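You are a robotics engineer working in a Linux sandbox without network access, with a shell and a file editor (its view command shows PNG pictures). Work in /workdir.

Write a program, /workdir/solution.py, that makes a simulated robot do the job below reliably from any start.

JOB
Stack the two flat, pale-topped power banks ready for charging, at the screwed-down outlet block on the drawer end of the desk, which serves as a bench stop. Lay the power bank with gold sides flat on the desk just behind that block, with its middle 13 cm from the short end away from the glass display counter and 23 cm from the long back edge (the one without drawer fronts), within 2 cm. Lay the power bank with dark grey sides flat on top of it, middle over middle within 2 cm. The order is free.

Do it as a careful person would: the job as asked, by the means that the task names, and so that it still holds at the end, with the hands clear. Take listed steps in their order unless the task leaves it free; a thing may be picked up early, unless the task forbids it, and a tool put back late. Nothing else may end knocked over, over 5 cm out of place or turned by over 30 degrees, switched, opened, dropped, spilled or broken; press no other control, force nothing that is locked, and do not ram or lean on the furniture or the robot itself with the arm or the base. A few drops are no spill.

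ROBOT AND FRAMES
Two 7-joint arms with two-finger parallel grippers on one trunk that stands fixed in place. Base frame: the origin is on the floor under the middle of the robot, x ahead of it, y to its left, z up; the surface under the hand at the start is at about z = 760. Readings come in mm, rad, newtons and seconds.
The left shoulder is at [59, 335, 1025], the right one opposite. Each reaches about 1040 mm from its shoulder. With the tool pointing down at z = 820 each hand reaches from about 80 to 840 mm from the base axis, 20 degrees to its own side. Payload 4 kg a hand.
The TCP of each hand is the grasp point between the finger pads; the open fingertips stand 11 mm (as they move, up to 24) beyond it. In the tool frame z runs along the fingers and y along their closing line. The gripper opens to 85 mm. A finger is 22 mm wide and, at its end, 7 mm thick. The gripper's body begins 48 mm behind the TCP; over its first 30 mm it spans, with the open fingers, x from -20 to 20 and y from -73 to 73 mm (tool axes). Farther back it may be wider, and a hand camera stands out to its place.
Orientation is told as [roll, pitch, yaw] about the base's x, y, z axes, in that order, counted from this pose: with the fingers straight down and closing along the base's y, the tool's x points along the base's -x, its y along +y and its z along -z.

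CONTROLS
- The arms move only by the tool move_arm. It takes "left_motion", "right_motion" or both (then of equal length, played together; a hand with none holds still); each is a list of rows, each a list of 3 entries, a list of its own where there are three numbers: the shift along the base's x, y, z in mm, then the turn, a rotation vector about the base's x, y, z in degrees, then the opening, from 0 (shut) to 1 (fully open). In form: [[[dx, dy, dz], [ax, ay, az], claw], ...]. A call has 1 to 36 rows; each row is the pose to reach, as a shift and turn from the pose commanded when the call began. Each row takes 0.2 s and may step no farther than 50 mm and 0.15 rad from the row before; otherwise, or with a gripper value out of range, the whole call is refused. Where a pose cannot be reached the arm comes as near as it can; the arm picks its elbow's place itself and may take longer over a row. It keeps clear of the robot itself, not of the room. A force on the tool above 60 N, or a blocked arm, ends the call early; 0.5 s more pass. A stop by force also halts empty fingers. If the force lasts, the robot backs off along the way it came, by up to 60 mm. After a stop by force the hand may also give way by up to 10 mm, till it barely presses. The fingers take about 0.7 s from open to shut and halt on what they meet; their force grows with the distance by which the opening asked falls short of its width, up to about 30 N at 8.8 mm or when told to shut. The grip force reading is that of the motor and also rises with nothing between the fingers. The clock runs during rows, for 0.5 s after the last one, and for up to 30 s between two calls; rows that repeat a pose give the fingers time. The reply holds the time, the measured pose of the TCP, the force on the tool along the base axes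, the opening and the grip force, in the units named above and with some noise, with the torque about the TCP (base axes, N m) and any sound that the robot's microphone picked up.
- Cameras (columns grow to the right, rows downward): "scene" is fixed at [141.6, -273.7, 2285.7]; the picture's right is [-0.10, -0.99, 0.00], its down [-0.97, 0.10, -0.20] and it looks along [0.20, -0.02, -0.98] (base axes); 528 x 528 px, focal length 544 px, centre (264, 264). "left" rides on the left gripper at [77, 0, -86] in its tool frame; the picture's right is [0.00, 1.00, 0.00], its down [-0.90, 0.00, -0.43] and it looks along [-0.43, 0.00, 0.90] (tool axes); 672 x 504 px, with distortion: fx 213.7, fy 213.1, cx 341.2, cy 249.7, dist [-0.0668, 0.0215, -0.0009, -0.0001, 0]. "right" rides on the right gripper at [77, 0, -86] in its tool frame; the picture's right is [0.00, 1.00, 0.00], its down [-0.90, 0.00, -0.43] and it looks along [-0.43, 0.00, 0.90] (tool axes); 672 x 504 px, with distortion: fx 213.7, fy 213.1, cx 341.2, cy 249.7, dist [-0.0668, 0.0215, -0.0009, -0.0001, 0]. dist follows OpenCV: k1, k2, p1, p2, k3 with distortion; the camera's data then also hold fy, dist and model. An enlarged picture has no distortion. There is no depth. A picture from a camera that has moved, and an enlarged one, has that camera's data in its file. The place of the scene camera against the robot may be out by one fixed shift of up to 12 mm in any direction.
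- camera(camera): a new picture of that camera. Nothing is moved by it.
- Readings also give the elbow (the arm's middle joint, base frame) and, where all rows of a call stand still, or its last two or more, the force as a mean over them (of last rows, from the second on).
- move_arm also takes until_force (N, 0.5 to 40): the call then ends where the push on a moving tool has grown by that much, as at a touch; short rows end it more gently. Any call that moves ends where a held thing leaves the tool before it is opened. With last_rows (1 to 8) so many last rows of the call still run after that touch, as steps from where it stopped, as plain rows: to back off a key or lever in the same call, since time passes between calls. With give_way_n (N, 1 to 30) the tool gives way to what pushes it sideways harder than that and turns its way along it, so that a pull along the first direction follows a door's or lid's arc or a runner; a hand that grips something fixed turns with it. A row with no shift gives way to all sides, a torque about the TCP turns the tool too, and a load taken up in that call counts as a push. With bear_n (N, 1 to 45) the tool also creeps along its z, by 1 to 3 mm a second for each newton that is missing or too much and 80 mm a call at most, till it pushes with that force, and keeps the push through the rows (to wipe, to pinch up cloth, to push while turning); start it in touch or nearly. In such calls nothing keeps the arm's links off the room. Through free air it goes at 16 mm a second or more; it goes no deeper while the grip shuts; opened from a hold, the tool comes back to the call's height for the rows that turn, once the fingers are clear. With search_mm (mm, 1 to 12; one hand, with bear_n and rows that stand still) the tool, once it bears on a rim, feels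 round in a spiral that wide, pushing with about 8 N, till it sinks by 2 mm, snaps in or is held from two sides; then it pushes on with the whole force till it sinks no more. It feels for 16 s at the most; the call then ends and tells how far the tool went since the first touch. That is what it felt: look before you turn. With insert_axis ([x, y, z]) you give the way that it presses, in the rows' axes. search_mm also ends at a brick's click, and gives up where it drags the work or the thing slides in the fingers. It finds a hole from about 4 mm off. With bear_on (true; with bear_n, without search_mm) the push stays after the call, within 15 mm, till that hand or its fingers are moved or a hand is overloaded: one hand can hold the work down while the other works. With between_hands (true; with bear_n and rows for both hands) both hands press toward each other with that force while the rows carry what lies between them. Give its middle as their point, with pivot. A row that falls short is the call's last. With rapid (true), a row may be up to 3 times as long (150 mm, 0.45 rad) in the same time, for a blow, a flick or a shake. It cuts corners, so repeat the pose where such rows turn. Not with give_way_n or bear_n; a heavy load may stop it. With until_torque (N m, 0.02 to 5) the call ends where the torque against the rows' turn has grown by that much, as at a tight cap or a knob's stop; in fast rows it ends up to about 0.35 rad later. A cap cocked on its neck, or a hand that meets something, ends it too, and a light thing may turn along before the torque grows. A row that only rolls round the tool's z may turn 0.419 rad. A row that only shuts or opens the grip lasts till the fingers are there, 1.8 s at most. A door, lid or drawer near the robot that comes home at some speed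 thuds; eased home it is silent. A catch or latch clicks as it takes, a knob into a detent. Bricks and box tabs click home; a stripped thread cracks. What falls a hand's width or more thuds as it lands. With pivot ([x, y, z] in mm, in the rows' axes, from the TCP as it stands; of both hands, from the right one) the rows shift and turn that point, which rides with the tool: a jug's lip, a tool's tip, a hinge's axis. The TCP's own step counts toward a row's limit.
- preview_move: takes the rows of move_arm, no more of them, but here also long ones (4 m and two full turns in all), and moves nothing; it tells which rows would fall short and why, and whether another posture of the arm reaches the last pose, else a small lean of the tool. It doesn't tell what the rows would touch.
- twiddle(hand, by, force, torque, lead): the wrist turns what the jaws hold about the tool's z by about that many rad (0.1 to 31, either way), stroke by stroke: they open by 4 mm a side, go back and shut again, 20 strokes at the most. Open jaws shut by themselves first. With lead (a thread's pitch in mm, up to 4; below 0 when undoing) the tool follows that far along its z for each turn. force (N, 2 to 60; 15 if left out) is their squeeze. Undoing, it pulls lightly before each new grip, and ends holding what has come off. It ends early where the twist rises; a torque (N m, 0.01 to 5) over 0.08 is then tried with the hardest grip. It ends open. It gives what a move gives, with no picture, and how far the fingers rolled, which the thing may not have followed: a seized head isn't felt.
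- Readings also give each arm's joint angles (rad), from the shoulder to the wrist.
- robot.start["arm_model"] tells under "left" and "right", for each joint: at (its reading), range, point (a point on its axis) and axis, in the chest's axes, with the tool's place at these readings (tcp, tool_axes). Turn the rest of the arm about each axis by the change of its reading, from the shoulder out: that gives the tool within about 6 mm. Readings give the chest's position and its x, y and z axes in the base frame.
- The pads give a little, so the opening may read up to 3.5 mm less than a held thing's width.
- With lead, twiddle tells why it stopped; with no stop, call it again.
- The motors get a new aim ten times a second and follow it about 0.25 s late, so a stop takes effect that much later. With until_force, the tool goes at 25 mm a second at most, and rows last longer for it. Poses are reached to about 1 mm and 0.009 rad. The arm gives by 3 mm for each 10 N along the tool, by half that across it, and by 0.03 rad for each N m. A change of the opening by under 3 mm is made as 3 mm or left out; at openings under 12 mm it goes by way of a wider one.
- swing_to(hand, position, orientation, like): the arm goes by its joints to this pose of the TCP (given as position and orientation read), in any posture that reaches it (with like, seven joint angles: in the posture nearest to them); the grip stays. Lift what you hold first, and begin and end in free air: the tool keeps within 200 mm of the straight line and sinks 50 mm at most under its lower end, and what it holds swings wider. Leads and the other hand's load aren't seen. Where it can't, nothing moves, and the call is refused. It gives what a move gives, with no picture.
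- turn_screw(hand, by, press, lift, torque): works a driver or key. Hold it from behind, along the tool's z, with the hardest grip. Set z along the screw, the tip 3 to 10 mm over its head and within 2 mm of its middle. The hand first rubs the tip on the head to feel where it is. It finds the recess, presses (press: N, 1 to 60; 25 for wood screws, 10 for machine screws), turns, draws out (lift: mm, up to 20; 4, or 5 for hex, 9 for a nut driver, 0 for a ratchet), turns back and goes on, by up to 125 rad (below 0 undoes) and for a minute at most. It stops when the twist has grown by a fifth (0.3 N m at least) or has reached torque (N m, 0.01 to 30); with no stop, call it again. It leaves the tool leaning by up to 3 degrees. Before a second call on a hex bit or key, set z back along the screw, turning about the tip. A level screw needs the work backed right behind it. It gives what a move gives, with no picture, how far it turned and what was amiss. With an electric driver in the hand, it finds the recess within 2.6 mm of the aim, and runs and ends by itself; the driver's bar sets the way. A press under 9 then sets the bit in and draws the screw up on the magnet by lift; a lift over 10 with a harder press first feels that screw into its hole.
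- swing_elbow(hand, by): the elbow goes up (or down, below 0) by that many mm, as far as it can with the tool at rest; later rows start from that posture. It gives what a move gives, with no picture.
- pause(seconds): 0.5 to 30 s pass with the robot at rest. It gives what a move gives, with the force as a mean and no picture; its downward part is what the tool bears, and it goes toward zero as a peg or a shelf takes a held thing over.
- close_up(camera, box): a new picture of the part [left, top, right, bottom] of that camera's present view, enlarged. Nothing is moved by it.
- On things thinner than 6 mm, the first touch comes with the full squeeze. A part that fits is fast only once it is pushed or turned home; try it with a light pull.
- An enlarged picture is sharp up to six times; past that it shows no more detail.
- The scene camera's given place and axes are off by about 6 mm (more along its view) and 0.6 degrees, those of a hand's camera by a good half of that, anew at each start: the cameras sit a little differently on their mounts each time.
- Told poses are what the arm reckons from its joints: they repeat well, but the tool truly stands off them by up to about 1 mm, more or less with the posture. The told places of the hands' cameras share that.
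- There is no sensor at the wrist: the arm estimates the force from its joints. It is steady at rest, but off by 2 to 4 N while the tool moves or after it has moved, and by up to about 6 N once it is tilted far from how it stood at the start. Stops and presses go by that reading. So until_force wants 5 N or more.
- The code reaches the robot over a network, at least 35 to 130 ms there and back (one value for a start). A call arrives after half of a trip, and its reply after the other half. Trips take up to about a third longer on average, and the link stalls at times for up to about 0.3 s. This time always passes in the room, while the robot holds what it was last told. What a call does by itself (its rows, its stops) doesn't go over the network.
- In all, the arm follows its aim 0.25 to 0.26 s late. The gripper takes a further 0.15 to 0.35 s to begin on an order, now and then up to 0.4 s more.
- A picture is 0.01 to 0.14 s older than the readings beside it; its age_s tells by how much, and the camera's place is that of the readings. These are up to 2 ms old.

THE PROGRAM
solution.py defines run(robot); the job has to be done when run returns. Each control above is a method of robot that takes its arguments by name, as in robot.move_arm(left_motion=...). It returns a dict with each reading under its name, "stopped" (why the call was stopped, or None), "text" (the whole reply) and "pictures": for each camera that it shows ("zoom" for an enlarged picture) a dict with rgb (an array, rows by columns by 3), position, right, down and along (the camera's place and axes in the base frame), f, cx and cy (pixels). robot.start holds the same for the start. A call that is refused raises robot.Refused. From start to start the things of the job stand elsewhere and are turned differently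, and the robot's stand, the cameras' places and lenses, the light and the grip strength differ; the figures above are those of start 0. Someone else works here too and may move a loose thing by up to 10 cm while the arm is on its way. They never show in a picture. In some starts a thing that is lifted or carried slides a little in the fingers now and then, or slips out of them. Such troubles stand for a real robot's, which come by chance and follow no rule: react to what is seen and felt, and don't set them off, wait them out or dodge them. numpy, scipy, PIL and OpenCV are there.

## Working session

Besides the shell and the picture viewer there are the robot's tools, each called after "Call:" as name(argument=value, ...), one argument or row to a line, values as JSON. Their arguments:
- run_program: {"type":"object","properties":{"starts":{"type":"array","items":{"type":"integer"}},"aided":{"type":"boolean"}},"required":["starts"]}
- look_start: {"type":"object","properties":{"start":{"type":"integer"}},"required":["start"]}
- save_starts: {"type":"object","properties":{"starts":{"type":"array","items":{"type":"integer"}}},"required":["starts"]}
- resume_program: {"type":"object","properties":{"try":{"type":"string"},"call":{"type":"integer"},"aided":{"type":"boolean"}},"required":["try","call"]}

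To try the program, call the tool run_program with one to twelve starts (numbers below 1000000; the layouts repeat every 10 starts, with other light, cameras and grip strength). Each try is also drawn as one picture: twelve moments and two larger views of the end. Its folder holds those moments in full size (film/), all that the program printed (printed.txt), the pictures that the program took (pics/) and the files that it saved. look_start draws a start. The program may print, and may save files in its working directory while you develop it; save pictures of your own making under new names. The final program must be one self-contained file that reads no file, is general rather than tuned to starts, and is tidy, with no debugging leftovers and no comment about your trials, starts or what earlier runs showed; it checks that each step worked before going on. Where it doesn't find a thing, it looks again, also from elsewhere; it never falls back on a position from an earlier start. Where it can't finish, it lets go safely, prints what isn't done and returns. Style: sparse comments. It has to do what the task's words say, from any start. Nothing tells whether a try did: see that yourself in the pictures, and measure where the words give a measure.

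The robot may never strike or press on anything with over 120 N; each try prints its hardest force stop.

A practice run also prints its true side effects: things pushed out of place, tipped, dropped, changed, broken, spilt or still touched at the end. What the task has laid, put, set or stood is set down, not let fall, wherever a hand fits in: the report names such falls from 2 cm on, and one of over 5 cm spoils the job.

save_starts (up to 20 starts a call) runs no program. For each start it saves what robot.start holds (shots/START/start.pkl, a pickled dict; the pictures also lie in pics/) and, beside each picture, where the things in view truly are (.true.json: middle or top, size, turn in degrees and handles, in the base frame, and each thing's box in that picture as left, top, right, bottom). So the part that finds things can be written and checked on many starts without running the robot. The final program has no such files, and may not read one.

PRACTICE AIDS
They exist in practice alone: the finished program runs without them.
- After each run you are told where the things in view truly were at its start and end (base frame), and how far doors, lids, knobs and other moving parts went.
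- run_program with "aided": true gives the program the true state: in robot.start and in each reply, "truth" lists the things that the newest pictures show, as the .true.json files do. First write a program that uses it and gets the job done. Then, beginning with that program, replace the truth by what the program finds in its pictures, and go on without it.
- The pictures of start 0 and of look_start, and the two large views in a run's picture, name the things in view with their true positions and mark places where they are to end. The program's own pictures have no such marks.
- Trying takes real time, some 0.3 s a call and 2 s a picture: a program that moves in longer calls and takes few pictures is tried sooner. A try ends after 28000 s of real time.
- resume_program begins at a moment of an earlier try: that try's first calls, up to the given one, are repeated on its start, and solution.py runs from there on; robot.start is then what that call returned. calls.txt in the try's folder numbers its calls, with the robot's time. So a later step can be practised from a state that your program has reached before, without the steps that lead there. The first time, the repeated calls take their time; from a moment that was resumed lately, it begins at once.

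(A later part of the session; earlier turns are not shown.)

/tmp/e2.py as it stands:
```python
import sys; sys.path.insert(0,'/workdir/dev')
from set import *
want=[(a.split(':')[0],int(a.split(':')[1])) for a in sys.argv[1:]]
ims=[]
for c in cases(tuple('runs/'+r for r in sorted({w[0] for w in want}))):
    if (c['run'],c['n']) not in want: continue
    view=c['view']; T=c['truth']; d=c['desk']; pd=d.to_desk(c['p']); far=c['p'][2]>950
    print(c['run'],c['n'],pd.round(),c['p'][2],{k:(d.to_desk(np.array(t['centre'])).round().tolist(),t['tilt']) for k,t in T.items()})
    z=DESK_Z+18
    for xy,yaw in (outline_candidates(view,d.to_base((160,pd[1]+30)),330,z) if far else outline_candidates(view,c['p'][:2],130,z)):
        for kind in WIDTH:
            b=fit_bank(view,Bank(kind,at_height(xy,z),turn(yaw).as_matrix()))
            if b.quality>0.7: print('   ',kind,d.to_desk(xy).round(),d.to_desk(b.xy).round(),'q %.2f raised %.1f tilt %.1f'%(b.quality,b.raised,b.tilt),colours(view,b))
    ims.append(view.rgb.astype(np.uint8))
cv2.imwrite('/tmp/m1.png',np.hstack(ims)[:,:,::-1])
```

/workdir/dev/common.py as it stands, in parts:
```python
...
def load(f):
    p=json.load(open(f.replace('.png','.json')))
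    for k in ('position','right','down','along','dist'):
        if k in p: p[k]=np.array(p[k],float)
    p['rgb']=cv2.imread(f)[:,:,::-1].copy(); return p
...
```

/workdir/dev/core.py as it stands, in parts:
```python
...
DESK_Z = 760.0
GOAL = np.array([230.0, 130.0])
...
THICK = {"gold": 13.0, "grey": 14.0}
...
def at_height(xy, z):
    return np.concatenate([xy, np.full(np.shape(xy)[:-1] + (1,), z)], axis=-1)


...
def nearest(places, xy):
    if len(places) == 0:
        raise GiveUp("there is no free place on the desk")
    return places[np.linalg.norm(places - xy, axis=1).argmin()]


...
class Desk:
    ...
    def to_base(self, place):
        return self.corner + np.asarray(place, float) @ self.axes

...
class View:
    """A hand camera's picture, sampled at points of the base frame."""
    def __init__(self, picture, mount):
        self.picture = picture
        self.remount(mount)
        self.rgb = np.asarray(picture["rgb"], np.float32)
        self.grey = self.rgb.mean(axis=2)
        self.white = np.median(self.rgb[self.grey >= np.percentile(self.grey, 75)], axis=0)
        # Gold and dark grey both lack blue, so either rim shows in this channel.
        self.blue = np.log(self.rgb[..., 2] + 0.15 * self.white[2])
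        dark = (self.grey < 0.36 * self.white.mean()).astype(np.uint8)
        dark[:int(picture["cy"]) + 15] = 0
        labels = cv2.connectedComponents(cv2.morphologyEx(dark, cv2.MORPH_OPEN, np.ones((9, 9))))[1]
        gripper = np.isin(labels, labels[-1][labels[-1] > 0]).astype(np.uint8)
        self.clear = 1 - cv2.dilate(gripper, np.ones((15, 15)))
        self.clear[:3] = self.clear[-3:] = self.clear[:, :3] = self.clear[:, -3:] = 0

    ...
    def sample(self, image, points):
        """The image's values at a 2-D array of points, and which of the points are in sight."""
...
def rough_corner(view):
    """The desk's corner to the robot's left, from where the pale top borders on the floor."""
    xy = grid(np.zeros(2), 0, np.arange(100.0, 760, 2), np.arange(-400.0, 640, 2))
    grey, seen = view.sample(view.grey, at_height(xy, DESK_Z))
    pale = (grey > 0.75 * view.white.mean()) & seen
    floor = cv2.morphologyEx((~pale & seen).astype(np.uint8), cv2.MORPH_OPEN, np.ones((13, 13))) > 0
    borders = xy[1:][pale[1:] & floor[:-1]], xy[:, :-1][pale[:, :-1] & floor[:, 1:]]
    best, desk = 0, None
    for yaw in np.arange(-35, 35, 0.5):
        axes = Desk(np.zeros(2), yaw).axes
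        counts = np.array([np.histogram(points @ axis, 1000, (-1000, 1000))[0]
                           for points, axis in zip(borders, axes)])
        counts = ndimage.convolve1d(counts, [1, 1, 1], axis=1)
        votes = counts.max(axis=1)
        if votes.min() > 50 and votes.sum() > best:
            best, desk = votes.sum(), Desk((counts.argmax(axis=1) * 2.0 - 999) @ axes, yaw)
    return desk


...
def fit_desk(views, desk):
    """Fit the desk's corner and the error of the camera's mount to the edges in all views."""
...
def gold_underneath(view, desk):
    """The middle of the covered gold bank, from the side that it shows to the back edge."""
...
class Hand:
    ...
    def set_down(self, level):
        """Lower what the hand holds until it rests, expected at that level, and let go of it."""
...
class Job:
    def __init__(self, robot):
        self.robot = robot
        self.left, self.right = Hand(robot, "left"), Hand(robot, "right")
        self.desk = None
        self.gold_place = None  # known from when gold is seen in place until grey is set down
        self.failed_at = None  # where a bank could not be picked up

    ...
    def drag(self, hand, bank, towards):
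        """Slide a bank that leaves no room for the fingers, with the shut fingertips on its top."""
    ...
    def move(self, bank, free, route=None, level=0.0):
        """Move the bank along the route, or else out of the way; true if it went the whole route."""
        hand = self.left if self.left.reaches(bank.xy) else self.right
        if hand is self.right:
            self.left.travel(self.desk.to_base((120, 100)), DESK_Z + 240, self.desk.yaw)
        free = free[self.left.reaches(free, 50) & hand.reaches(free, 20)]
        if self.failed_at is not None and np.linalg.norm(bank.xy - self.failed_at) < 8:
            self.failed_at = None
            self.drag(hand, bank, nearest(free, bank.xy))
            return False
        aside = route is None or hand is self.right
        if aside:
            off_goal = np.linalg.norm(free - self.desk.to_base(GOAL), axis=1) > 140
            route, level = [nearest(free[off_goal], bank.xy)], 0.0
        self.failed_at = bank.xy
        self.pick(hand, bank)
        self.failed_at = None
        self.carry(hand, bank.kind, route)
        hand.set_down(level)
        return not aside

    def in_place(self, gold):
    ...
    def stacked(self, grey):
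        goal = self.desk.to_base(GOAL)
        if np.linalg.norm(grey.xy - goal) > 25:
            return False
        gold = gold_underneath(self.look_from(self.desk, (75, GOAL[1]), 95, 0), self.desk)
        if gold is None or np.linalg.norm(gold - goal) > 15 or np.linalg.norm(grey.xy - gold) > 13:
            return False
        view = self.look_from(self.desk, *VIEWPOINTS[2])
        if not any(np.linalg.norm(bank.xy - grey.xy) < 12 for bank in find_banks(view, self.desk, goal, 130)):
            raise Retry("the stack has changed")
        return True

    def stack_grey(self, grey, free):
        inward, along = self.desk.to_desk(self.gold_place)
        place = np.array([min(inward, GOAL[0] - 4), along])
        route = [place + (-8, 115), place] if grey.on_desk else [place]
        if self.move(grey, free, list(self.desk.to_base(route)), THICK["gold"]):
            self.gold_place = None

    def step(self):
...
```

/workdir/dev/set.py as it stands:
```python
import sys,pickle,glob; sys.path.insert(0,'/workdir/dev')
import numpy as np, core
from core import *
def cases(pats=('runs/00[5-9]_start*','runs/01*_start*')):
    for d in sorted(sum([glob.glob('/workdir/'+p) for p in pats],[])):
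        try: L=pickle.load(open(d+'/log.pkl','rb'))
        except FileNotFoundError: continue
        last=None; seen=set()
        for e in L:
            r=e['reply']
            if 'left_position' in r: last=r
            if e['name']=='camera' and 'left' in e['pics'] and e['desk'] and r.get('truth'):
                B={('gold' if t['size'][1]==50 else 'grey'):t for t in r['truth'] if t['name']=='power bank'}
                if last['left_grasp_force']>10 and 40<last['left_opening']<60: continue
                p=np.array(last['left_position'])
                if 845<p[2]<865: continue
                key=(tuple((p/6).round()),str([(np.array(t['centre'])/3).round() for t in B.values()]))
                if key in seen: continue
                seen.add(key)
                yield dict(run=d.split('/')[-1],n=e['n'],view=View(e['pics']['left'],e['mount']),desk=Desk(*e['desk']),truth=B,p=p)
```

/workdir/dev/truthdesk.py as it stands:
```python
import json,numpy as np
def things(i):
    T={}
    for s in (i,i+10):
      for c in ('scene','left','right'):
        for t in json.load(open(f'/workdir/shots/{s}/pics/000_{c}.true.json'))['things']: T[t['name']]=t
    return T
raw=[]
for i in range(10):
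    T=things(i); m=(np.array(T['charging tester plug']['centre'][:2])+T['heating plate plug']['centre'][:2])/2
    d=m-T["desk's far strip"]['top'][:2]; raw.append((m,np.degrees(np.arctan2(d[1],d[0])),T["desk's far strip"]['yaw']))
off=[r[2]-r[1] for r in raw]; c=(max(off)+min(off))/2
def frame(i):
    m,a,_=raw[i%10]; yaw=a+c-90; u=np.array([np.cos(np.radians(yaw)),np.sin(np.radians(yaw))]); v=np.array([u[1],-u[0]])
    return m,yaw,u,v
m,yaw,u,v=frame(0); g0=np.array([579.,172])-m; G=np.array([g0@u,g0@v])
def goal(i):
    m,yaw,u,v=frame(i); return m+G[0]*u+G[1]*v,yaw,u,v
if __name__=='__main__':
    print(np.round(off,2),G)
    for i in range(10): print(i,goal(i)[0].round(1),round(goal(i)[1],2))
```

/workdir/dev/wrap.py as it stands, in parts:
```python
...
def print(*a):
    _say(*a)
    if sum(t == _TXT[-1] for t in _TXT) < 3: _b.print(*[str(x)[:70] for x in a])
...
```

View /tmp/m1.png

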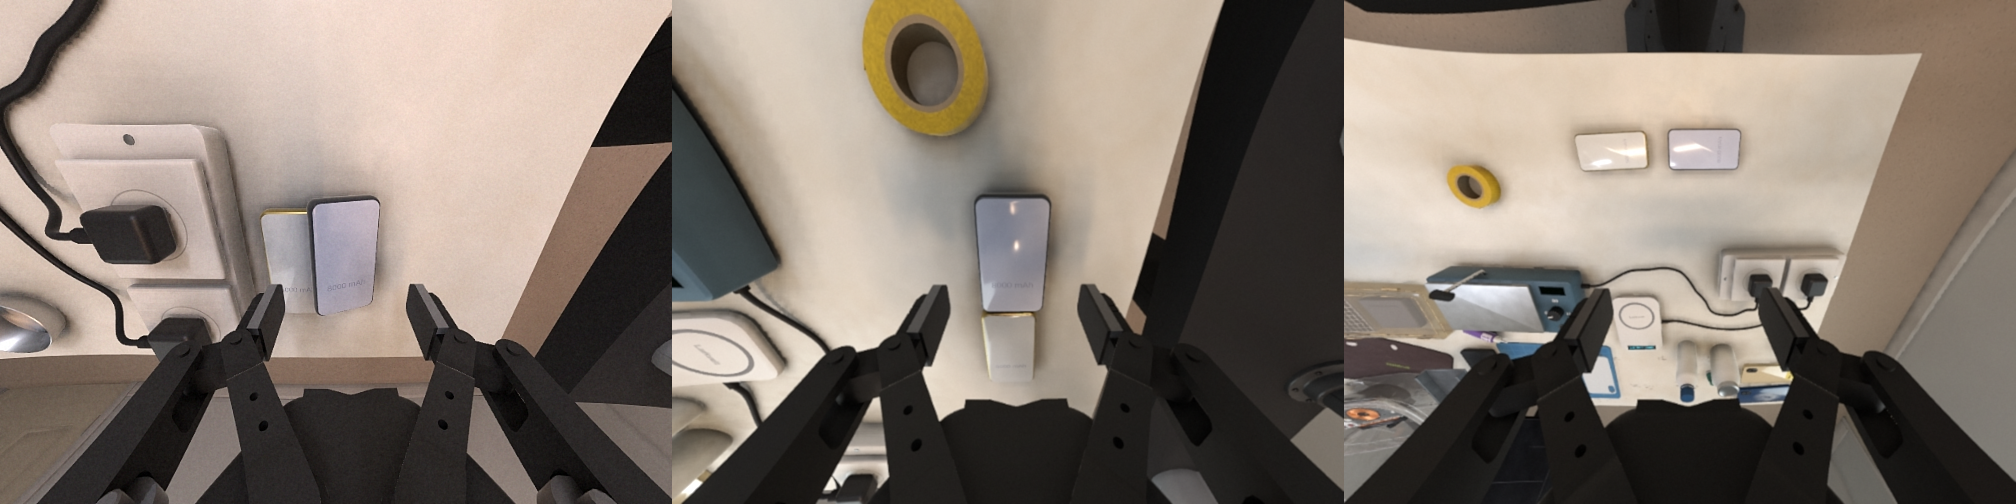

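```bash
cd /workdir && time python3 /tmp/e1.py 300 2; python3 /tmp/e1.py 345 2;  python3 /tmp/e1.py 110 4; python3 - <<'EOF'
import sys,glob,pickle; sys.path.insert(0,'/workdir/dev')
from core import *
for d in sorted(glob.glob('/workdir/shots/*'),key=lambda d:int(d.split('/')[-1])):
    s=pickle.load(open(d+'/start.pkl','rb')); v=View(s['pictures']['left'],np.zeros(6))
    g=v.grey; hi=g>=np.percentile(g,75)
    n=np.median(np.abs(g-cv2.GaussianBlur(g,(0,0),1.0))[hi])
    print(d.split('/')[-1],v.white.astype(int).tolist(),'clip %.2f'%((v.rgb[hi][:,1]>=254).mean()),'n %.1f'%n,end=' | ')
EOF
```

```text
OFF 005_start9 16 gold hover 22.1 0.5 tilt 1.2 0 q 1.00
OFF 007_start6 16 grey hover 4.7 0.0 tilt 1.3 0 q 1.00
OFF 007_start8 136 grey far 6.4 13.0 tilt 2.3 0 q 0.91
MISS 007_start8 180 grey far r 154 dist 56 tilt 0
OFF 008_start8 10 grey far 6.8 13.0 tilt 4.6 0 q 0.96
MISS 009_start28 56 grey far r 173 dist 22 tilt 0
MISS 009_start28 67 grey hover r 1 dist 22 tilt 0
300.0 [(('far', 'miss'), 2), (('far', 'off'), 2), (('far', 'ok'), 162), (('hover', 'miss'), 1), (('hover', 'off'), 2), (('hover', 'ok'), 152)]
MISS 005_start0 12 grey far r 152 dist 152 tilt 0
MISS 005_start0 53 grey far r 152 dist 322 tilt 0
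MISS 005_start6 12 grey far r 181 dist 192 tilt 0
MISS 005_start9 11 grey far r 168 dist 154 tilt 0
OFF 005_start9 16 gold hover 22.0 0.5 tilt 1.5 0 q 1.00
MISS 005_start9 39 grey far r 168 dist 338 tilt 0
MISS 006_start0 12 grey far r 150 dist 152 tilt 0
MISS 006_start0 33 grey far r 150 dist 322 tilt 0
KIND 006_start0 55 hover grey tilt 11 z 776.0
MISS 006_start2 12 grey far r 230 dist 190 tilt 0
KIND 006_start2 133 hover grey tilt 19 z 775.0
KIND 006_start2 133 hover gold tilt 0 z 766.0
KIND 006_start2 145 hover grey tilt 19 z 775.0
KIND 006_start2 165 hover grey tilt 17 z 774.0
MISS 006_start3 125 grey far r 211 dist 311 tilt 0
MISS 007_start0 12 grey far r 150 dist 152 tilt 0
MISS 007_start0 63 grey far r 151 dist 323 tilt 0
MISS 007_start0 99 grey far r 102 dist 275 tilt 0
MISS 007_start4 12 grey far r 156 dist 174 tilt 0
MISS 007_start6 11 grey far r 181 dist 192 tilt 0
OFF 007_start6 16 grey hover 4.8 0.0 tilt 1.0 0 q 1.00
OFF 007_start6 45 gold far 0.7 5.7 tilt 6.9 0 q 1.00
MISS 007_start7 12 grey far r 165 dist 154 tilt 0
OFF 007_start8 136 grey far 6.4 13.0 tilt 2.3 0 q 0.90
MISS 007_start8 180 grey far r 154 dist 56 tilt 0
MISS 007_start9 12 grey far r 168 dist 154 tilt 0
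MISS 007_start9 33 grey far r 168 dist 176 tilt 0
MISS 007_start9 40 gold hover r 2 dist 176 tilt 0
MISS 007_start9 54 grey far r 167 dist 338 tilt 0
OFF 008_start8 10 grey far 9.9 18.1 tilt 5.8 0 q 0.99
345.0 [(('far', 'miss'), 38), (('far', 'off'), 3), (('far', 'ok'), 125), (('hover', 'kind'), 5), (('hover', 'miss'), 6), (('hover', 'off'), 2), (('hover', 'ok'), 139)]
OFF 007_start8 136 grey far 6.4 13.0 tilt 2.4 0 q 0.93
OFF 008_start8 10 grey far 6.7 13.0 tilt 5.5 0 q 1.00
110.0 [(('far', 'off'), 2), (('far', 'ok'), 107), (('hover', 'ok'), 73)]
0 [227, 213, 196] clip 0.00 n 1.1 | 1 [230, 215, 199] clip 0.00 n 0.8 | 2 [201, 183, 172] clip 0.00 n 1.3 | 3 [246, 228, 219] clip 0.02 n 0.8 | 4 [241, 222, 196] clip 0.01 n 0.4 | 5 [233, 216, 195] clip 0.00 n 0.4 | 6 [228, 213, 194] clip 0.00 n 0.5 | 7 [242, 221, 204] clip 0.00 n 0.4 | 8 [211, 189, 165] clip 0.00 n 1.3 | 9 [255, 250, 227] clip 0.25 n 0.3 | 10 [208, 198, 185] clip 0.00 n 0.8 | 11 [218, 209, 196] clip 0.00 n 0.5 | 12 [214, 206, 197] clip 0.00 n 1.1 | 13 [206, 209, 203] clip 0.00 n 0.4 | 14 [206, 189, 179] clip 0.00 n 0.6 | 15 [236, 213, 201] clip 0.00 n 0.8 | 16 [204, 193, 176] clip 0.00 n 1.2 | 17 [255, 255, 253] clip 0.94 n 0.3 | 18 [242, 225, 203] clip 0.00 n 0.4 | 19 [230, 222, 216] clip 0.01 n 0.7 | 20 [248, 231, 208] clip 0.05 n 0.6 | 21 [254, 251, 227] clip 0.39 n 0.8 | 22 [255, 252, 229] clip 0.35 n 0.6 | 24 [222, 203, 180] clip 0.00 n 0.4 | 27 [224, 210, 197] clip 0.00 n 0.9 | 29 [210, 202, 193] clip 0.01 n 0.5 | 30 [231, 201, 172] clip 0.00 n 0.9 | 31 [231, 211, 190] clip 0.00 n 0.4 | 32 [214, 192, 172] clip 0.00 n 0.5 | 33 [226, 209, 196] clip 0.00 n 1.0 | 34 [213, 196, 185] clip 0.00 n 0.7 | 35 [243, 227, 211] clip 0.00 n 0.7 | 36 [235, 217, 193] clip 0.00 n 0.5 | 37 [196, 180, 168] clip 0.00 n 0.8 |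 38 [232, 210, 184] clip 0.00 n 0.7 | 39 [195, 177, 164] clip 0.00 n 0.4 | 40 [223, 202, 178] clip 0.00 n 0.8 | 41 [233, 212, 196] clip 0.00 n 0.5 | 42 [225, 213, 195] clip 0.00 n 1.0 | 43 [230, 206, 185] clip 0.00 n 0.6 | 
real	1m24.071s
user	2m35.524s
sys	0m2.284s
```

```bash
cd /workdir && cat dev/core.py dev/wrap.py > solution.py; sed -e 's/    view=c\[.view.\]; T=c\[.truth.\]; d=c\[.desk.\]; pd/    view=c["view"]; p=dict(view.picture); p["rgb"]=np.minimum(view.rgb*345\/view.white[0],255).astype(np.uint8); pos,ax=view.position,view.axes; view=View(p,np.zeros(6)); view.position,view.axes=pos,ax; T=c["truth"]; d=c["desk"]; pd/' -e 's/b.quality>0.7/b.quality>0.6/' /tmp/e2.py > /tmp/e3.py; python3 /tmp/e3.py 005_start0:12 007_start9:12 007_start9:40 | grep -v '\[[34][0-9][0-9]\. .*\] \['
```

```text
005_start0 12 [190. 299.] 1010.7 {'gold': ([187.0, 299.0], 0), 'grey': ([199.0, 451.0], 0)}
    gold [186. 300.] [187. 299.] q 1.00 raised 1.7 tilt 1.2 (None, np.float32(1.0))
    grey [186. 300.] [186. 300.] q 1.00 raised 0.2 tilt 12.6 (None, np.float32(1.0))
    gold [294.  65.] [303.  51.] q 0.68 raised -13.2 tilt 12.2 (None, np.float32(1.0680833))
    grey [294.  65.] [307.  46.] q 0.65 raised -20.9 tilt 16.9 (np.float32(0.11573884), np.float32(1.1294914))
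007_start9 12 [191. 300.] 1010.6 {'gold': ([197.0, 313.0], 0), 'grey': ([207.0, 467.0], 0)}
    gold [195. 312.] [197. 312.] q 1.00 raised -1.3 tilt 0.2 (None, np.float32(1.0))
    grey [195. 312.] [196. 313.] q 1.00 raised -3.9 tilt 12.6 (None, np.float32(1.0001634))
    gold [291.  65.] [297.  55.] q 0.69 raised -8.0 tilt 8.8 (np.float32(0.39129263), np.float32(0.84985554))
    grey [291.  65.] [301.  49.] q 0.69 raised -17.4 tilt 13.7 (np.float32(0.35307798), np.float32(0.8639004))
007_start9 40 [189. 295.] 830.0 {'gold': ([188.0, 292.0], 0), 'grey': ([207.0, 467.0], 0)}
    gold [190. 296.] [188. 294.] q 0.62 raised -0.5 tilt 1.8 (None, np.float32(1.0))
    grey [190. 296.] [188. 293.] q 0.62 raised -12.0 tilt 3.6 (None, np.float32(1.0))
```

View /tmp/m1.png

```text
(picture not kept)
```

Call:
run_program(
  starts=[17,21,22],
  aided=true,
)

```text
start 17: the program ran to its end; ended at 131 s after 84 calls; force stops 0; side effects: none; picture: runs/012_start17/film.png
truly, at the start (base frame, mm): power bank middle [470.0, 10.0, 766.0], turned 124.0 degrees; desk's far strip top [480.0, -359.0, 760.0], turned 94.0 degrees; power bank middle [462.0, -144.0, 767.0], turned 74.0 degrees; charging tester plug middle [621.0, 237.0, 800.0], turned 94.0 degrees; heating plate plug middle [627.0, 145.0, 800.0], turned 94.0 degrees; insulating tape middle [420.0, -313.0, 769.0], turned 94.0 degrees; heating plate cord middle [675.0, 27.0, 770.0]; heating plate dial middle [705.0, -199.0, 814.0], turned to 0.0 degrees (shut 0.0, open 210.0); charging tester cord middle [741.0, 150.0, 771.0]; heating plate middle [695.0, -290.0, 817.0], turned 92.0 degrees; heating plate power button middle [746.0, -198.0, 806.0], slid to -0.0 (shut 0.0, open 2.0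); steel dish middle [814.0, 269.0, 770.0], turned 94.0 degrees; lid middle [834.0, 40.0, 868.0], turned 84.0 degrees; alcohol dispenser middle [849.0, 121.0, 806.0], turned 94.0 degrees; alcohol bottle middle [834.0, 40.0, 816.0], turned 84.0 degrees; wireless charging tester middle [768.0, -64.0, 766.0], turned 95.0 degrees
truly, at the end (base frame, mm): power bank middle [533.0, 185.0, 766.0], turned 94.0 degrees; desk's far strip top [480.0, -359.0, 760.0], turned 94.0 degrees; power bank middle [534.0, 183.0, 780.0], turned 94.0 degrees; heating plate plug middle [627.0, 145.0, 800.0], turned 94.0 degrees; charging tester plug middle [621.0, 237.0, 800.0], turned 94.0 degrees; heating plate cord middle [675.0, 27.0, 770.0]; charging tester cord middle [741.0, 150.0, 771.0]; lid middle [834.0, 40.0, 868.0], turned 84.0 degrees; insulating tape middle [420.0, -313.0, 769.0], turned 94.0 degrees; steel dish middle [814.0, 269.0, 770.0], turned 94.0 degrees; alcohol dispenser middle [849.0, 121.0, 806.0], turned 94.0 degrees; alcohol bottle middle [834.0, 40.0, 816.0], turned 84.0 degrees; wireless charging tester middle [768.0, -64.0, 766.0], turned 95.0 degrees; heating plate dial middle [705.0, -199.0, 814.0], turned to 0.0 degrees (shut 0.0, open 210.0)
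truly, parts that move: heating plate dial turns from 0 (shut) to 210 (open) degrees: 0 at the start, 0 to 0 on the way, 0 at the end; heating plate power button slides from 0 (shut) to 2 (open) mm: -0 at the start, -0 to -0 on the way, -0 at the end
The power banks are stacked.

start 21: the program ran to its end; ended at 126 s after 82 calls; force stops 0; side effects: none; picture: runs/012_start21/film.png
truly, at the start (base frame, mm): power bank middle [522.0, 12.0, 766.0], turned 123.0 degrees; desk's far strip top [493.0, -368.0, 760.0], turned 93.0 degrees; power bank middle [557.0, -147.0, 767.0], turned 73.0 degrees; insulating tape middle [533.0, -316.0, 769.0], turned 93.0 degrees; heating plate dial middle [721.0, -212.0, 814.0], turned to 0.0 degrees (shut 0.0, open 210.0); charging tester plug middle [645.0, 226.0, 800.0], turned 93.0 degrees; heating plate power button middle [762.0, -211.0, 806.0], slid to -0.0 (shut 0.0, open 2.0); heating plate plug middle [649.0, 134.0, 800.0], turned 93.0 degrees; heating plate middle [710.0, -302.0, 817.0], turned 91.0 degrees; heating plate cord middle [695.0, 15.0, 770.0]; wireless charging tester middle [787.0, -78.0, 766.0], turned 94.0 degrees; lid middle [855.0, 25.0, 868.0], turned 83.0 degrees; charging tester cord middle [763.0, 137.0, 771.0]; alcohol bottle middle [855.0, 25.0, 816.0], turned 83.0 degrees; plastic opening pick middle [907.0, -255.0, 764.0], turned -9.0 degrees; steel dish middle [838.0, 255.0, 770.0], turned 93.0 degrees
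truly, at the end (base frame, mm): power bank middle [557.0, 174.0, 766.0], turned 93.0 degrees; desk's far strip top [493.0, -368.0, 760.0], turned 93.0 degrees; power bank middle [558.0, 173.0, 780.0], turned 93.0 degrees; heating plate plug middle [649.0, 134.0, 800.0], turned 93.0 degrees; charging tester plug middle [645.0, 226.0, 800.0], turned 93.0 degrees; heating plate cord middle [695.0, 15.0, 770.0]; charging tester cord middle [763.0, 137.0, 771.0]; lid middle [855.0, 25.0, 868.0], turned 83.0 degrees; steel dish middle [838.0, 255.0, 770.0], turned 93.0 degrees; alcohol dispenser middle [871.0, 106.0, 806.0], turned 93.0 degrees; alcohol bottle middle [855.0, 25.0, 816.0], turned 83.0 degrees; insulating tape middle [533.0, -316.0, 769.0], turned 93.0 degrees; wireless charging tester middle [787.0, -78.0, 766.0], turned 94.0 degrees; heating plate dial middle [721.0, -212.0, 814.0], turned to 0.0 degrees (shut 0.0, open 210.0)
truly, parts that move: heating plate dial turns from 0 (shut) to 210 (open) degrees: 0 at the start, 0 to 0 on the way, 0 at the end; heating plate power button slides from 0 (shut) to 2 (open) mm: -0 at the start, -0 to -0 on the way, -0 at the end
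The power banks are stacked.

start 22: the program ran to its end; ended at 136 s after 77 calls; force stops 0; side effects: none; picture: runs/012_start22/film.png
truly, at the start (base frame, mm): power bank middle [406.0, 37.0, 766.0], turned 120.0 degrees; desk's far strip top [478.0, -346.0, 760.0], turned 90.0 degrees; power bank middle [380.0, -151.0, 767.0], turned 70.0 degrees; charging tester plug middle [653.0, 242.0, 800.0], turned 90.0 degrees; heating plate plug middle [654.0, 150.0, 800.0], turned 90.0 degrees; insulating tape middle [401.0, -297.0, 769.0], turned 90.0 degrees; heating plate dial middle [712.0, -199.0, 814.0], turned to 0.0 degrees (shut 0.0, open 210.0); charging tester cord middle [768.0, 147.0, 771.0]; steel dish middle [848.0, 262.0, 770.0], turned 90.0 degrees; heating plate cord middle [695.0, 28.0, 770.0]; heating plate power button middle [753.0, -200.0, 806.0], slid to -0.0 (shut 0.0, open 2.0); heating plate middle [697.0, -289.0, 817.0], turned 88.0 degrees; wireless charging tester middle [783.0, -68.0, 766.0], turned 91.0 degrees; alcohol dispenser middle [874.0, 112.0, 806.0], turned 90.0 degrees; lid middle [855.0, 32.0, 868.0], turned 80.0 degrees
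truly, at the end (base frame, mm): power bank middle [561.0, 195.0, 766.0], turned 90.0 degrees; desk's far strip top [478.0, -346.0, 760.0], turned 90.0 degrees; power bank middle [561.0, 194.0, 780.0], turned 91.0 degrees; heating plate plug middle [654.0, 150.0, 800.0], turned 90.0 degrees; charging tester plug middle [653.0, 242.0, 800.0], turned 90.0 degrees; heating plate cord middle [695.0, 28.0, 770.0]; charging tester cord middle [768.0, 147.0, 771.0]; lid middle [855.0, 32.0, 868.0], turned 80.0 degrees; insulating tape middle [401.0, -297.0, 769.0], turned 90.0 degrees; steel dish middle [848.0, 262.0, 770.0], turned 90.0 degrees; alcohol dispenser middle [874.0, 112.0, 806.0], turned 90.0 degrees; alcohol bottle middle [855.0, 32.0, 816.0], turned 80.0 degrees; wireless charging tester middle [783.0, -68.0, 766.0], turned 91.0 degrees; heating plate dial middle [712.0, -199.0, 814.0], turned to 0.0 degrees (shut 0.0, open 210.0)
truly, parts that move: heating plate dial turns from 0 (shut) to 210 (open) degrees: 0 at the start, 0 to 0 on the way, 0 at the end; heating plate power button slides from 0 (shut) to 2 (open) mm: -0 at the start, -0 to -0 on the way, -0 at the end
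The power banks are stacked.
```

```bash
cd /workdir; grep -h -E "found|band|desk|offset" runs/012_start17/trace.txt | cut -c1-210; cat > /tmp/allpics.py <<'EOF'
import sys,pickle,cv2,numpy as np
L=pickle.load(open(f'/workdir/runs/{sys.argv[1]}/log.pkl','rb'))
ims=[]
for e in L:
    if e['name']=='camera':
        im=cv2.resize(list(e['pics'].values())[0]['rgb'],None,fx=0.45,fy=0.45,interpolation=cv2.INTER_AREA); cv2.putText(im,str(e['n']),(5,220),0,0.6,(255,0,0),2); ims.append(im)
while len(ims)%6: ims.append(ims[0]*0)
cv2.imwrite('/tmp/m1.png',np.vstack([np.hstack(ims[i:i+6]) for i in range(0,len(ims),6)])[:,:,::-1])
EOF
python3 /tmp/allpics.py 012_start17
```

```text
     desk Desk(corner=array([300.56594353, 299.44453136]), yaw=np.float64(3.845449976770692)) goal [538.8 185.2] mount [3.9 0.4 4.4] [0.11 0.19 0.13]
     found [('gold', [150.5, 301.0], 120.0, 'raised 0.5 tilt 1.9 q 1.00'), ('grey', [131.6, 453.3], 70.0, 'raised 1.2 tilt 0.9 q 1.00')]
     found [('gold', [151.0, 300.9], 120.3, 'raised 1.5 tilt 4.5 q 1.00')]
     found [('grey', [131.3, 453.7], 70.0, 'raised -0.5 tilt 0.4 q 1.00')]
     found [('gold', [150.7, 301.1], 120.1, 'raised 1.0 tilt 1.3 q 1.00')]
     found [('gold', [201.0, 337.5], 121.1, 'raised -0.1 tilt 2.1 q 1.00')]
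     found [('gold', [201.5, 338.9], 121.3, 'raised 2.0 tilt 1.1 q 1.00')]
     found [('gold', [201.0, 338.0], 121.5, 'raised 1.4 tilt 1.0 q 1.00')]
     offset -0.29999999999999716
     offset 0.20000000000000284
     offset -0.29999999999999716
     offset -0.29999999999999716
     found [('gold', [224.4, 130.9], 89.9, 'raised -0.0 tilt 1.5 q 1.00'), ('grey', [131.1, 454.0], 69.9, 'raised -0.3 tilt 0.7 q 1.00')]
     found [('gold', [225.2, 130.9], 89.8, 'raised 1.4 tilt 2.9 q 1.00')]
     found [('grey', [131.0, 453.7], 70.2, 'raised -0.2 tilt 0.3 q 1.00')]
     found [('grey', [131.2, 453.4], 70.0, 'raised -0.5 tilt 0.2 q 1.00')]
     found [('grey', [131.6, 452.9], 70.1, 'raised -0.2 tilt 2.1 q 1.00')]
     offset 0.0
     offset 0.0
     offset 0.0
     found [('grey', [223.1, 135.7], 89.4, 'raised 20.0 tilt 2.6 q 1.00')]
     found [('grey', [225.4, 131.7], 90.3, 'raised 13.4 tilt 0.5 q 1.00')]
     band [223.5 130.5]
     found [('grey', [225.9, 131.6], 90.9, 'raised 12.6 tilt 2.0 q 1.00')]
```

View /tmp/m1.png

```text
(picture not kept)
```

```bash
cd /workdir && cat > /tmp/k1.py <<'EOF'
import os; os.environ['OMP_NUM_THREADS']=os.environ['OPENBLAS_NUM_THREADS']='1'
import sys,glob,pickle; sys.path.insert(0,'/workdir/dev')
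from core import *
import truthdesk, multiprocessing as mp
cv2.setNumThreads(1)
def work(d):
    L=pickle.load(open(d+'/log.pkl','rb')); P=[e['pics']['left'] for e in L if e['name']=='camera' and 'left' in e['pics']][:4]
    g,yaw,u,v=truthdesk.goal(int(d.split('start')[-1])); out={}
    ref=max(np.median(p['rgb'][...,2][p['rgb'].mean(2)>=np.percentile(p['rgb'].mean(2),75)]) for p in P)
    for level in (0,100,270,310,350):
      for mode in ('grey','blue'):
        V=[]
        for p in P:
            q=dict(p)
            if level: q['rgb']=np.minimum(p['rgb']*(level/ref),255).astype(np.uint8)
            w=View(q,np.zeros(6))
            if mode=='blue': w.grey=w.rgb[...,2]*(w.white.mean()/w.white[2])
            V.append(w)
        r=rough_corner(V[0]); f=r and fit_desk(V,r)
        out[level,mode]=np.linalg.norm(f[0].to_base(GOAL)-g) if f else (98 if r else 99)
    return d,out
D={d.split('start')[-1]:d for d in sorted(glob.glob('/workdir/runs/*')) if d[14:17]>='005' and d[14:17]!='008' and os.path.exists(d+'/log.pkl')}
with mp.Pool(2) as P: R=P.map(work,list(D.values()),1)
for k in R[0][1]:
    a=np.array([o[k] for _,o in R]); print(k,'fail',[(d.split('start')[-1],o[k]) for d,o in R if o[k]>90],'err',np.percentile(a[a<90],[50,90,100]).round(1) if (a<90).any() else '')
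EOF
time python3 /tmp/k1.py
```

```text
(0, 'grey') fail [] err [0.9 1.5 2. ]
(0, 'blue') fail [] err [0.9 1.5 2. ]
(100, 'grey') fail [] err [0.9 1.5 2. ]
(100, 'blue') fail [] err [0.9 1.5 2. ]
(270, 'grey') fail [('17', 99)] err [1.  1.7 1.9]
(270, 'blue') fail [] err [0.9 1.5 2. ]
(310, 'grey') fail [('5', 98), ('24', 99), ('17', 99)] err [1.1 2.2 2.5]
(310, 'blue') fail [] err [0.9 1.8 2. ]
(350, 'grey') fail [('0', 99), ('8', 99), ('1', 99), ('5', 99), ('4', 99), ('22', 99), ('23', 99), ('24', 99), ('17', 99), ('21', 99)] err [1.3 2.  2.3]
(350, 'blue') fail [('17', 99)] err [1.1 2.2 2.5]
real	0m16.712s
user	0m27.297s
sys	0m2.704s
```

```bash
cd /workdir && python3 - <<'EOF'
s=open('dev/core.py').read()
def rep(a,b):
    global s
    assert s.count(a)==1,(s.count(a),a)
    s=s.replace(a,b)
rep("""        self.grey = self.rgb.mean(axis=2)
        self.white = np.median(self.rgb[self.grey >= np.percentile(self.grey, 75)], axis=0)
        # Gold and dark grey both lack blue, so either rim shows in this channel.
        self.blue = np.log(self.rgb[..., 2] + 0.15 * self.white[2])
        dark = (self.grey < 0.36 * self.white.mean()).astype(np.uint8)
""","""        grey = self.rgb.mean(axis=2)
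        self.white = np.median(self.rgb[grey >= np.percentile(grey, 75)], axis=0)
        # Gold, dark grey and the floor all lack blue, so they stand out from the desk in this channel.
        self.pale = self.rgb[..., 2] / max(self.white[2], 1)
        self.blue = np.log(self.pale + 0.15)
        dark = (grey < 0.36 * self.white.mean()).astype(np.uint8)
""")
rep("""    grey, seen = view.sample(view.grey, at_height(xy, DESK_Z))
    pale = (grey > 0.75 * view.white.mean()) & seen
""","""    pale, seen = view.sample(view.pale, at_height(xy, DESK_Z))
    pale = (pale > 0.75) & seen
""")
rep("""        grey, seen = view.sample(view.grey, at_height(xy, DESK_Z))
        grey /= view.white.mean()
        peak = ndimage.gaussian_filter1d(grey, 4, axis=1, order=1)[:, 16:-16].argmax(axis=1) + 16
        rows = np.arange(len(along))
        inside, outside = grey[rows, peak + 16], grey[rows, peak - 16]
""","""        pale, seen = view.sample(view.pale, at_height(xy, DESK_Z))
        peak = ndimage.gaussian_filter1d(pale, 4, axis=1, order=1)[:, 16:-16].argmax(axis=1) + 16
        rows = np.arange(len(along))
        inside, outside = pale[rows, peak + 16], pale[rows, peak - 16]
""")
rep("""        if gold is None or np.linalg.norm(gold - goal) > 15 or np.linalg.norm(grey.xy - gold) > 13:
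            return False
""","""        if gold is None and not grey.on_desk and grey.tilt < 1:
            gold = self.gold_place
        if gold is None or np.linalg.norm(gold - goal) > 15 or np.linalg.norm(grey.xy - gold) > 13:
            self.gold_place = None
            return False
""")
rep("""        if self.move(grey, free, list(self.desk.to_base(route)), THICK["gold"]):
            self.gold_place = None
""","""        self.move(grey, free, list(self.desk.to_base(route)), THICK["gold"])
""")
rep('''        """Move the bank along the route, or else out of the way; true if it went the whole route."""''','''        """Move the bank along the route, or else out of the way. The right hand only brings it nearer."""''')
rep("""            self.drag(hand, bank, nearest(free, bank.xy))
            return False
        aside = route is None or hand is self.right
        if aside:
""","""            self.drag(hand, bank, nearest(free, bank.xy))
            return
        if route is None or hand is self.right:
""")
rep("""        hand.set_down(level)
        return not aside
""","""        hand.set_down(level)
""")
rep("""  # known from when gold is seen in place until grey is set down""","""  # where gold was last seen to lie in place""")
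open('dev/core.py','w').write(s)
EOF
cat > /tmp/b1.py <<'EOF'
import sys,glob,pickle,os; sys.path.insert(0,'/workdir/dev')
from core import *
import collections
R=collections.defaultdict(list)
for d in sorted(glob.glob('/workdir/runs/*')):
    if d[14:17]<'005' or not os.path.exists(d+'/log.pkl'): continue
    last=None
    for e in pickle.load(open(d+'/log.pkl','rb')):
        r=e['reply']
        if 'left_position' in r: last=r
        if e['name']=='camera' and 'left' in e['pics'] and e['desk'] and r.get('truth') and 850<last['left_position'][2]<860:
            desk=Desk(*e['desk']); g=[t for t in r['truth'] if t['name']=='power bank' and t['size'][1]==50]
            if not g: continue
            p=e['pics']['left']; ref=View(p,e['mount']).white[2]
            for level in (0,100,270,310,350):
                q=dict(p)
                if level: q['rgb']=np.minimum(p['rgb']*(level/ref),255).astype(np.uint8)
                b=gold_underneath(View(q,e['mount']),desk)
                R[level].append((d[14:],99 if b is None else round(float(np.linalg.norm(b-g[0]['centre'][:2])),1)))
for k,v in R.items(): print(k,len(v),np.percentile([e for _,e in v],[50,90]),[x for x in v if x[1]>5])
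EOF
python3 /tmp/b1.py; sed -i "s/for mode in ('grey','blue')/for mode in ('x',)/" /tmp/k1.py; python3 /tmp/k1.py
```

```text
0 27 [1.2  2.36] []
100 27 [1.2  2.64] []
270 27 [1.9  3.74] []
310 27 [2.8  4.68] [('007_start9', 5.5), ('008_start8', 5.6)]
350 27 [2.9  4.28] [('007_start9', 5.5)]
(0, 'x') fail [] err [0.9 1.5 2. ]
(100, 'x') fail [] err [0.9 1.5 2. ]
(270, 'x') fail [] err [0.9 1.5 2. ]
(310, 'x') fail [] err [0.9 1.8 2. ]
(350, 'x') fail [('17', 99)] err [1.1 2.2 2.5]
```

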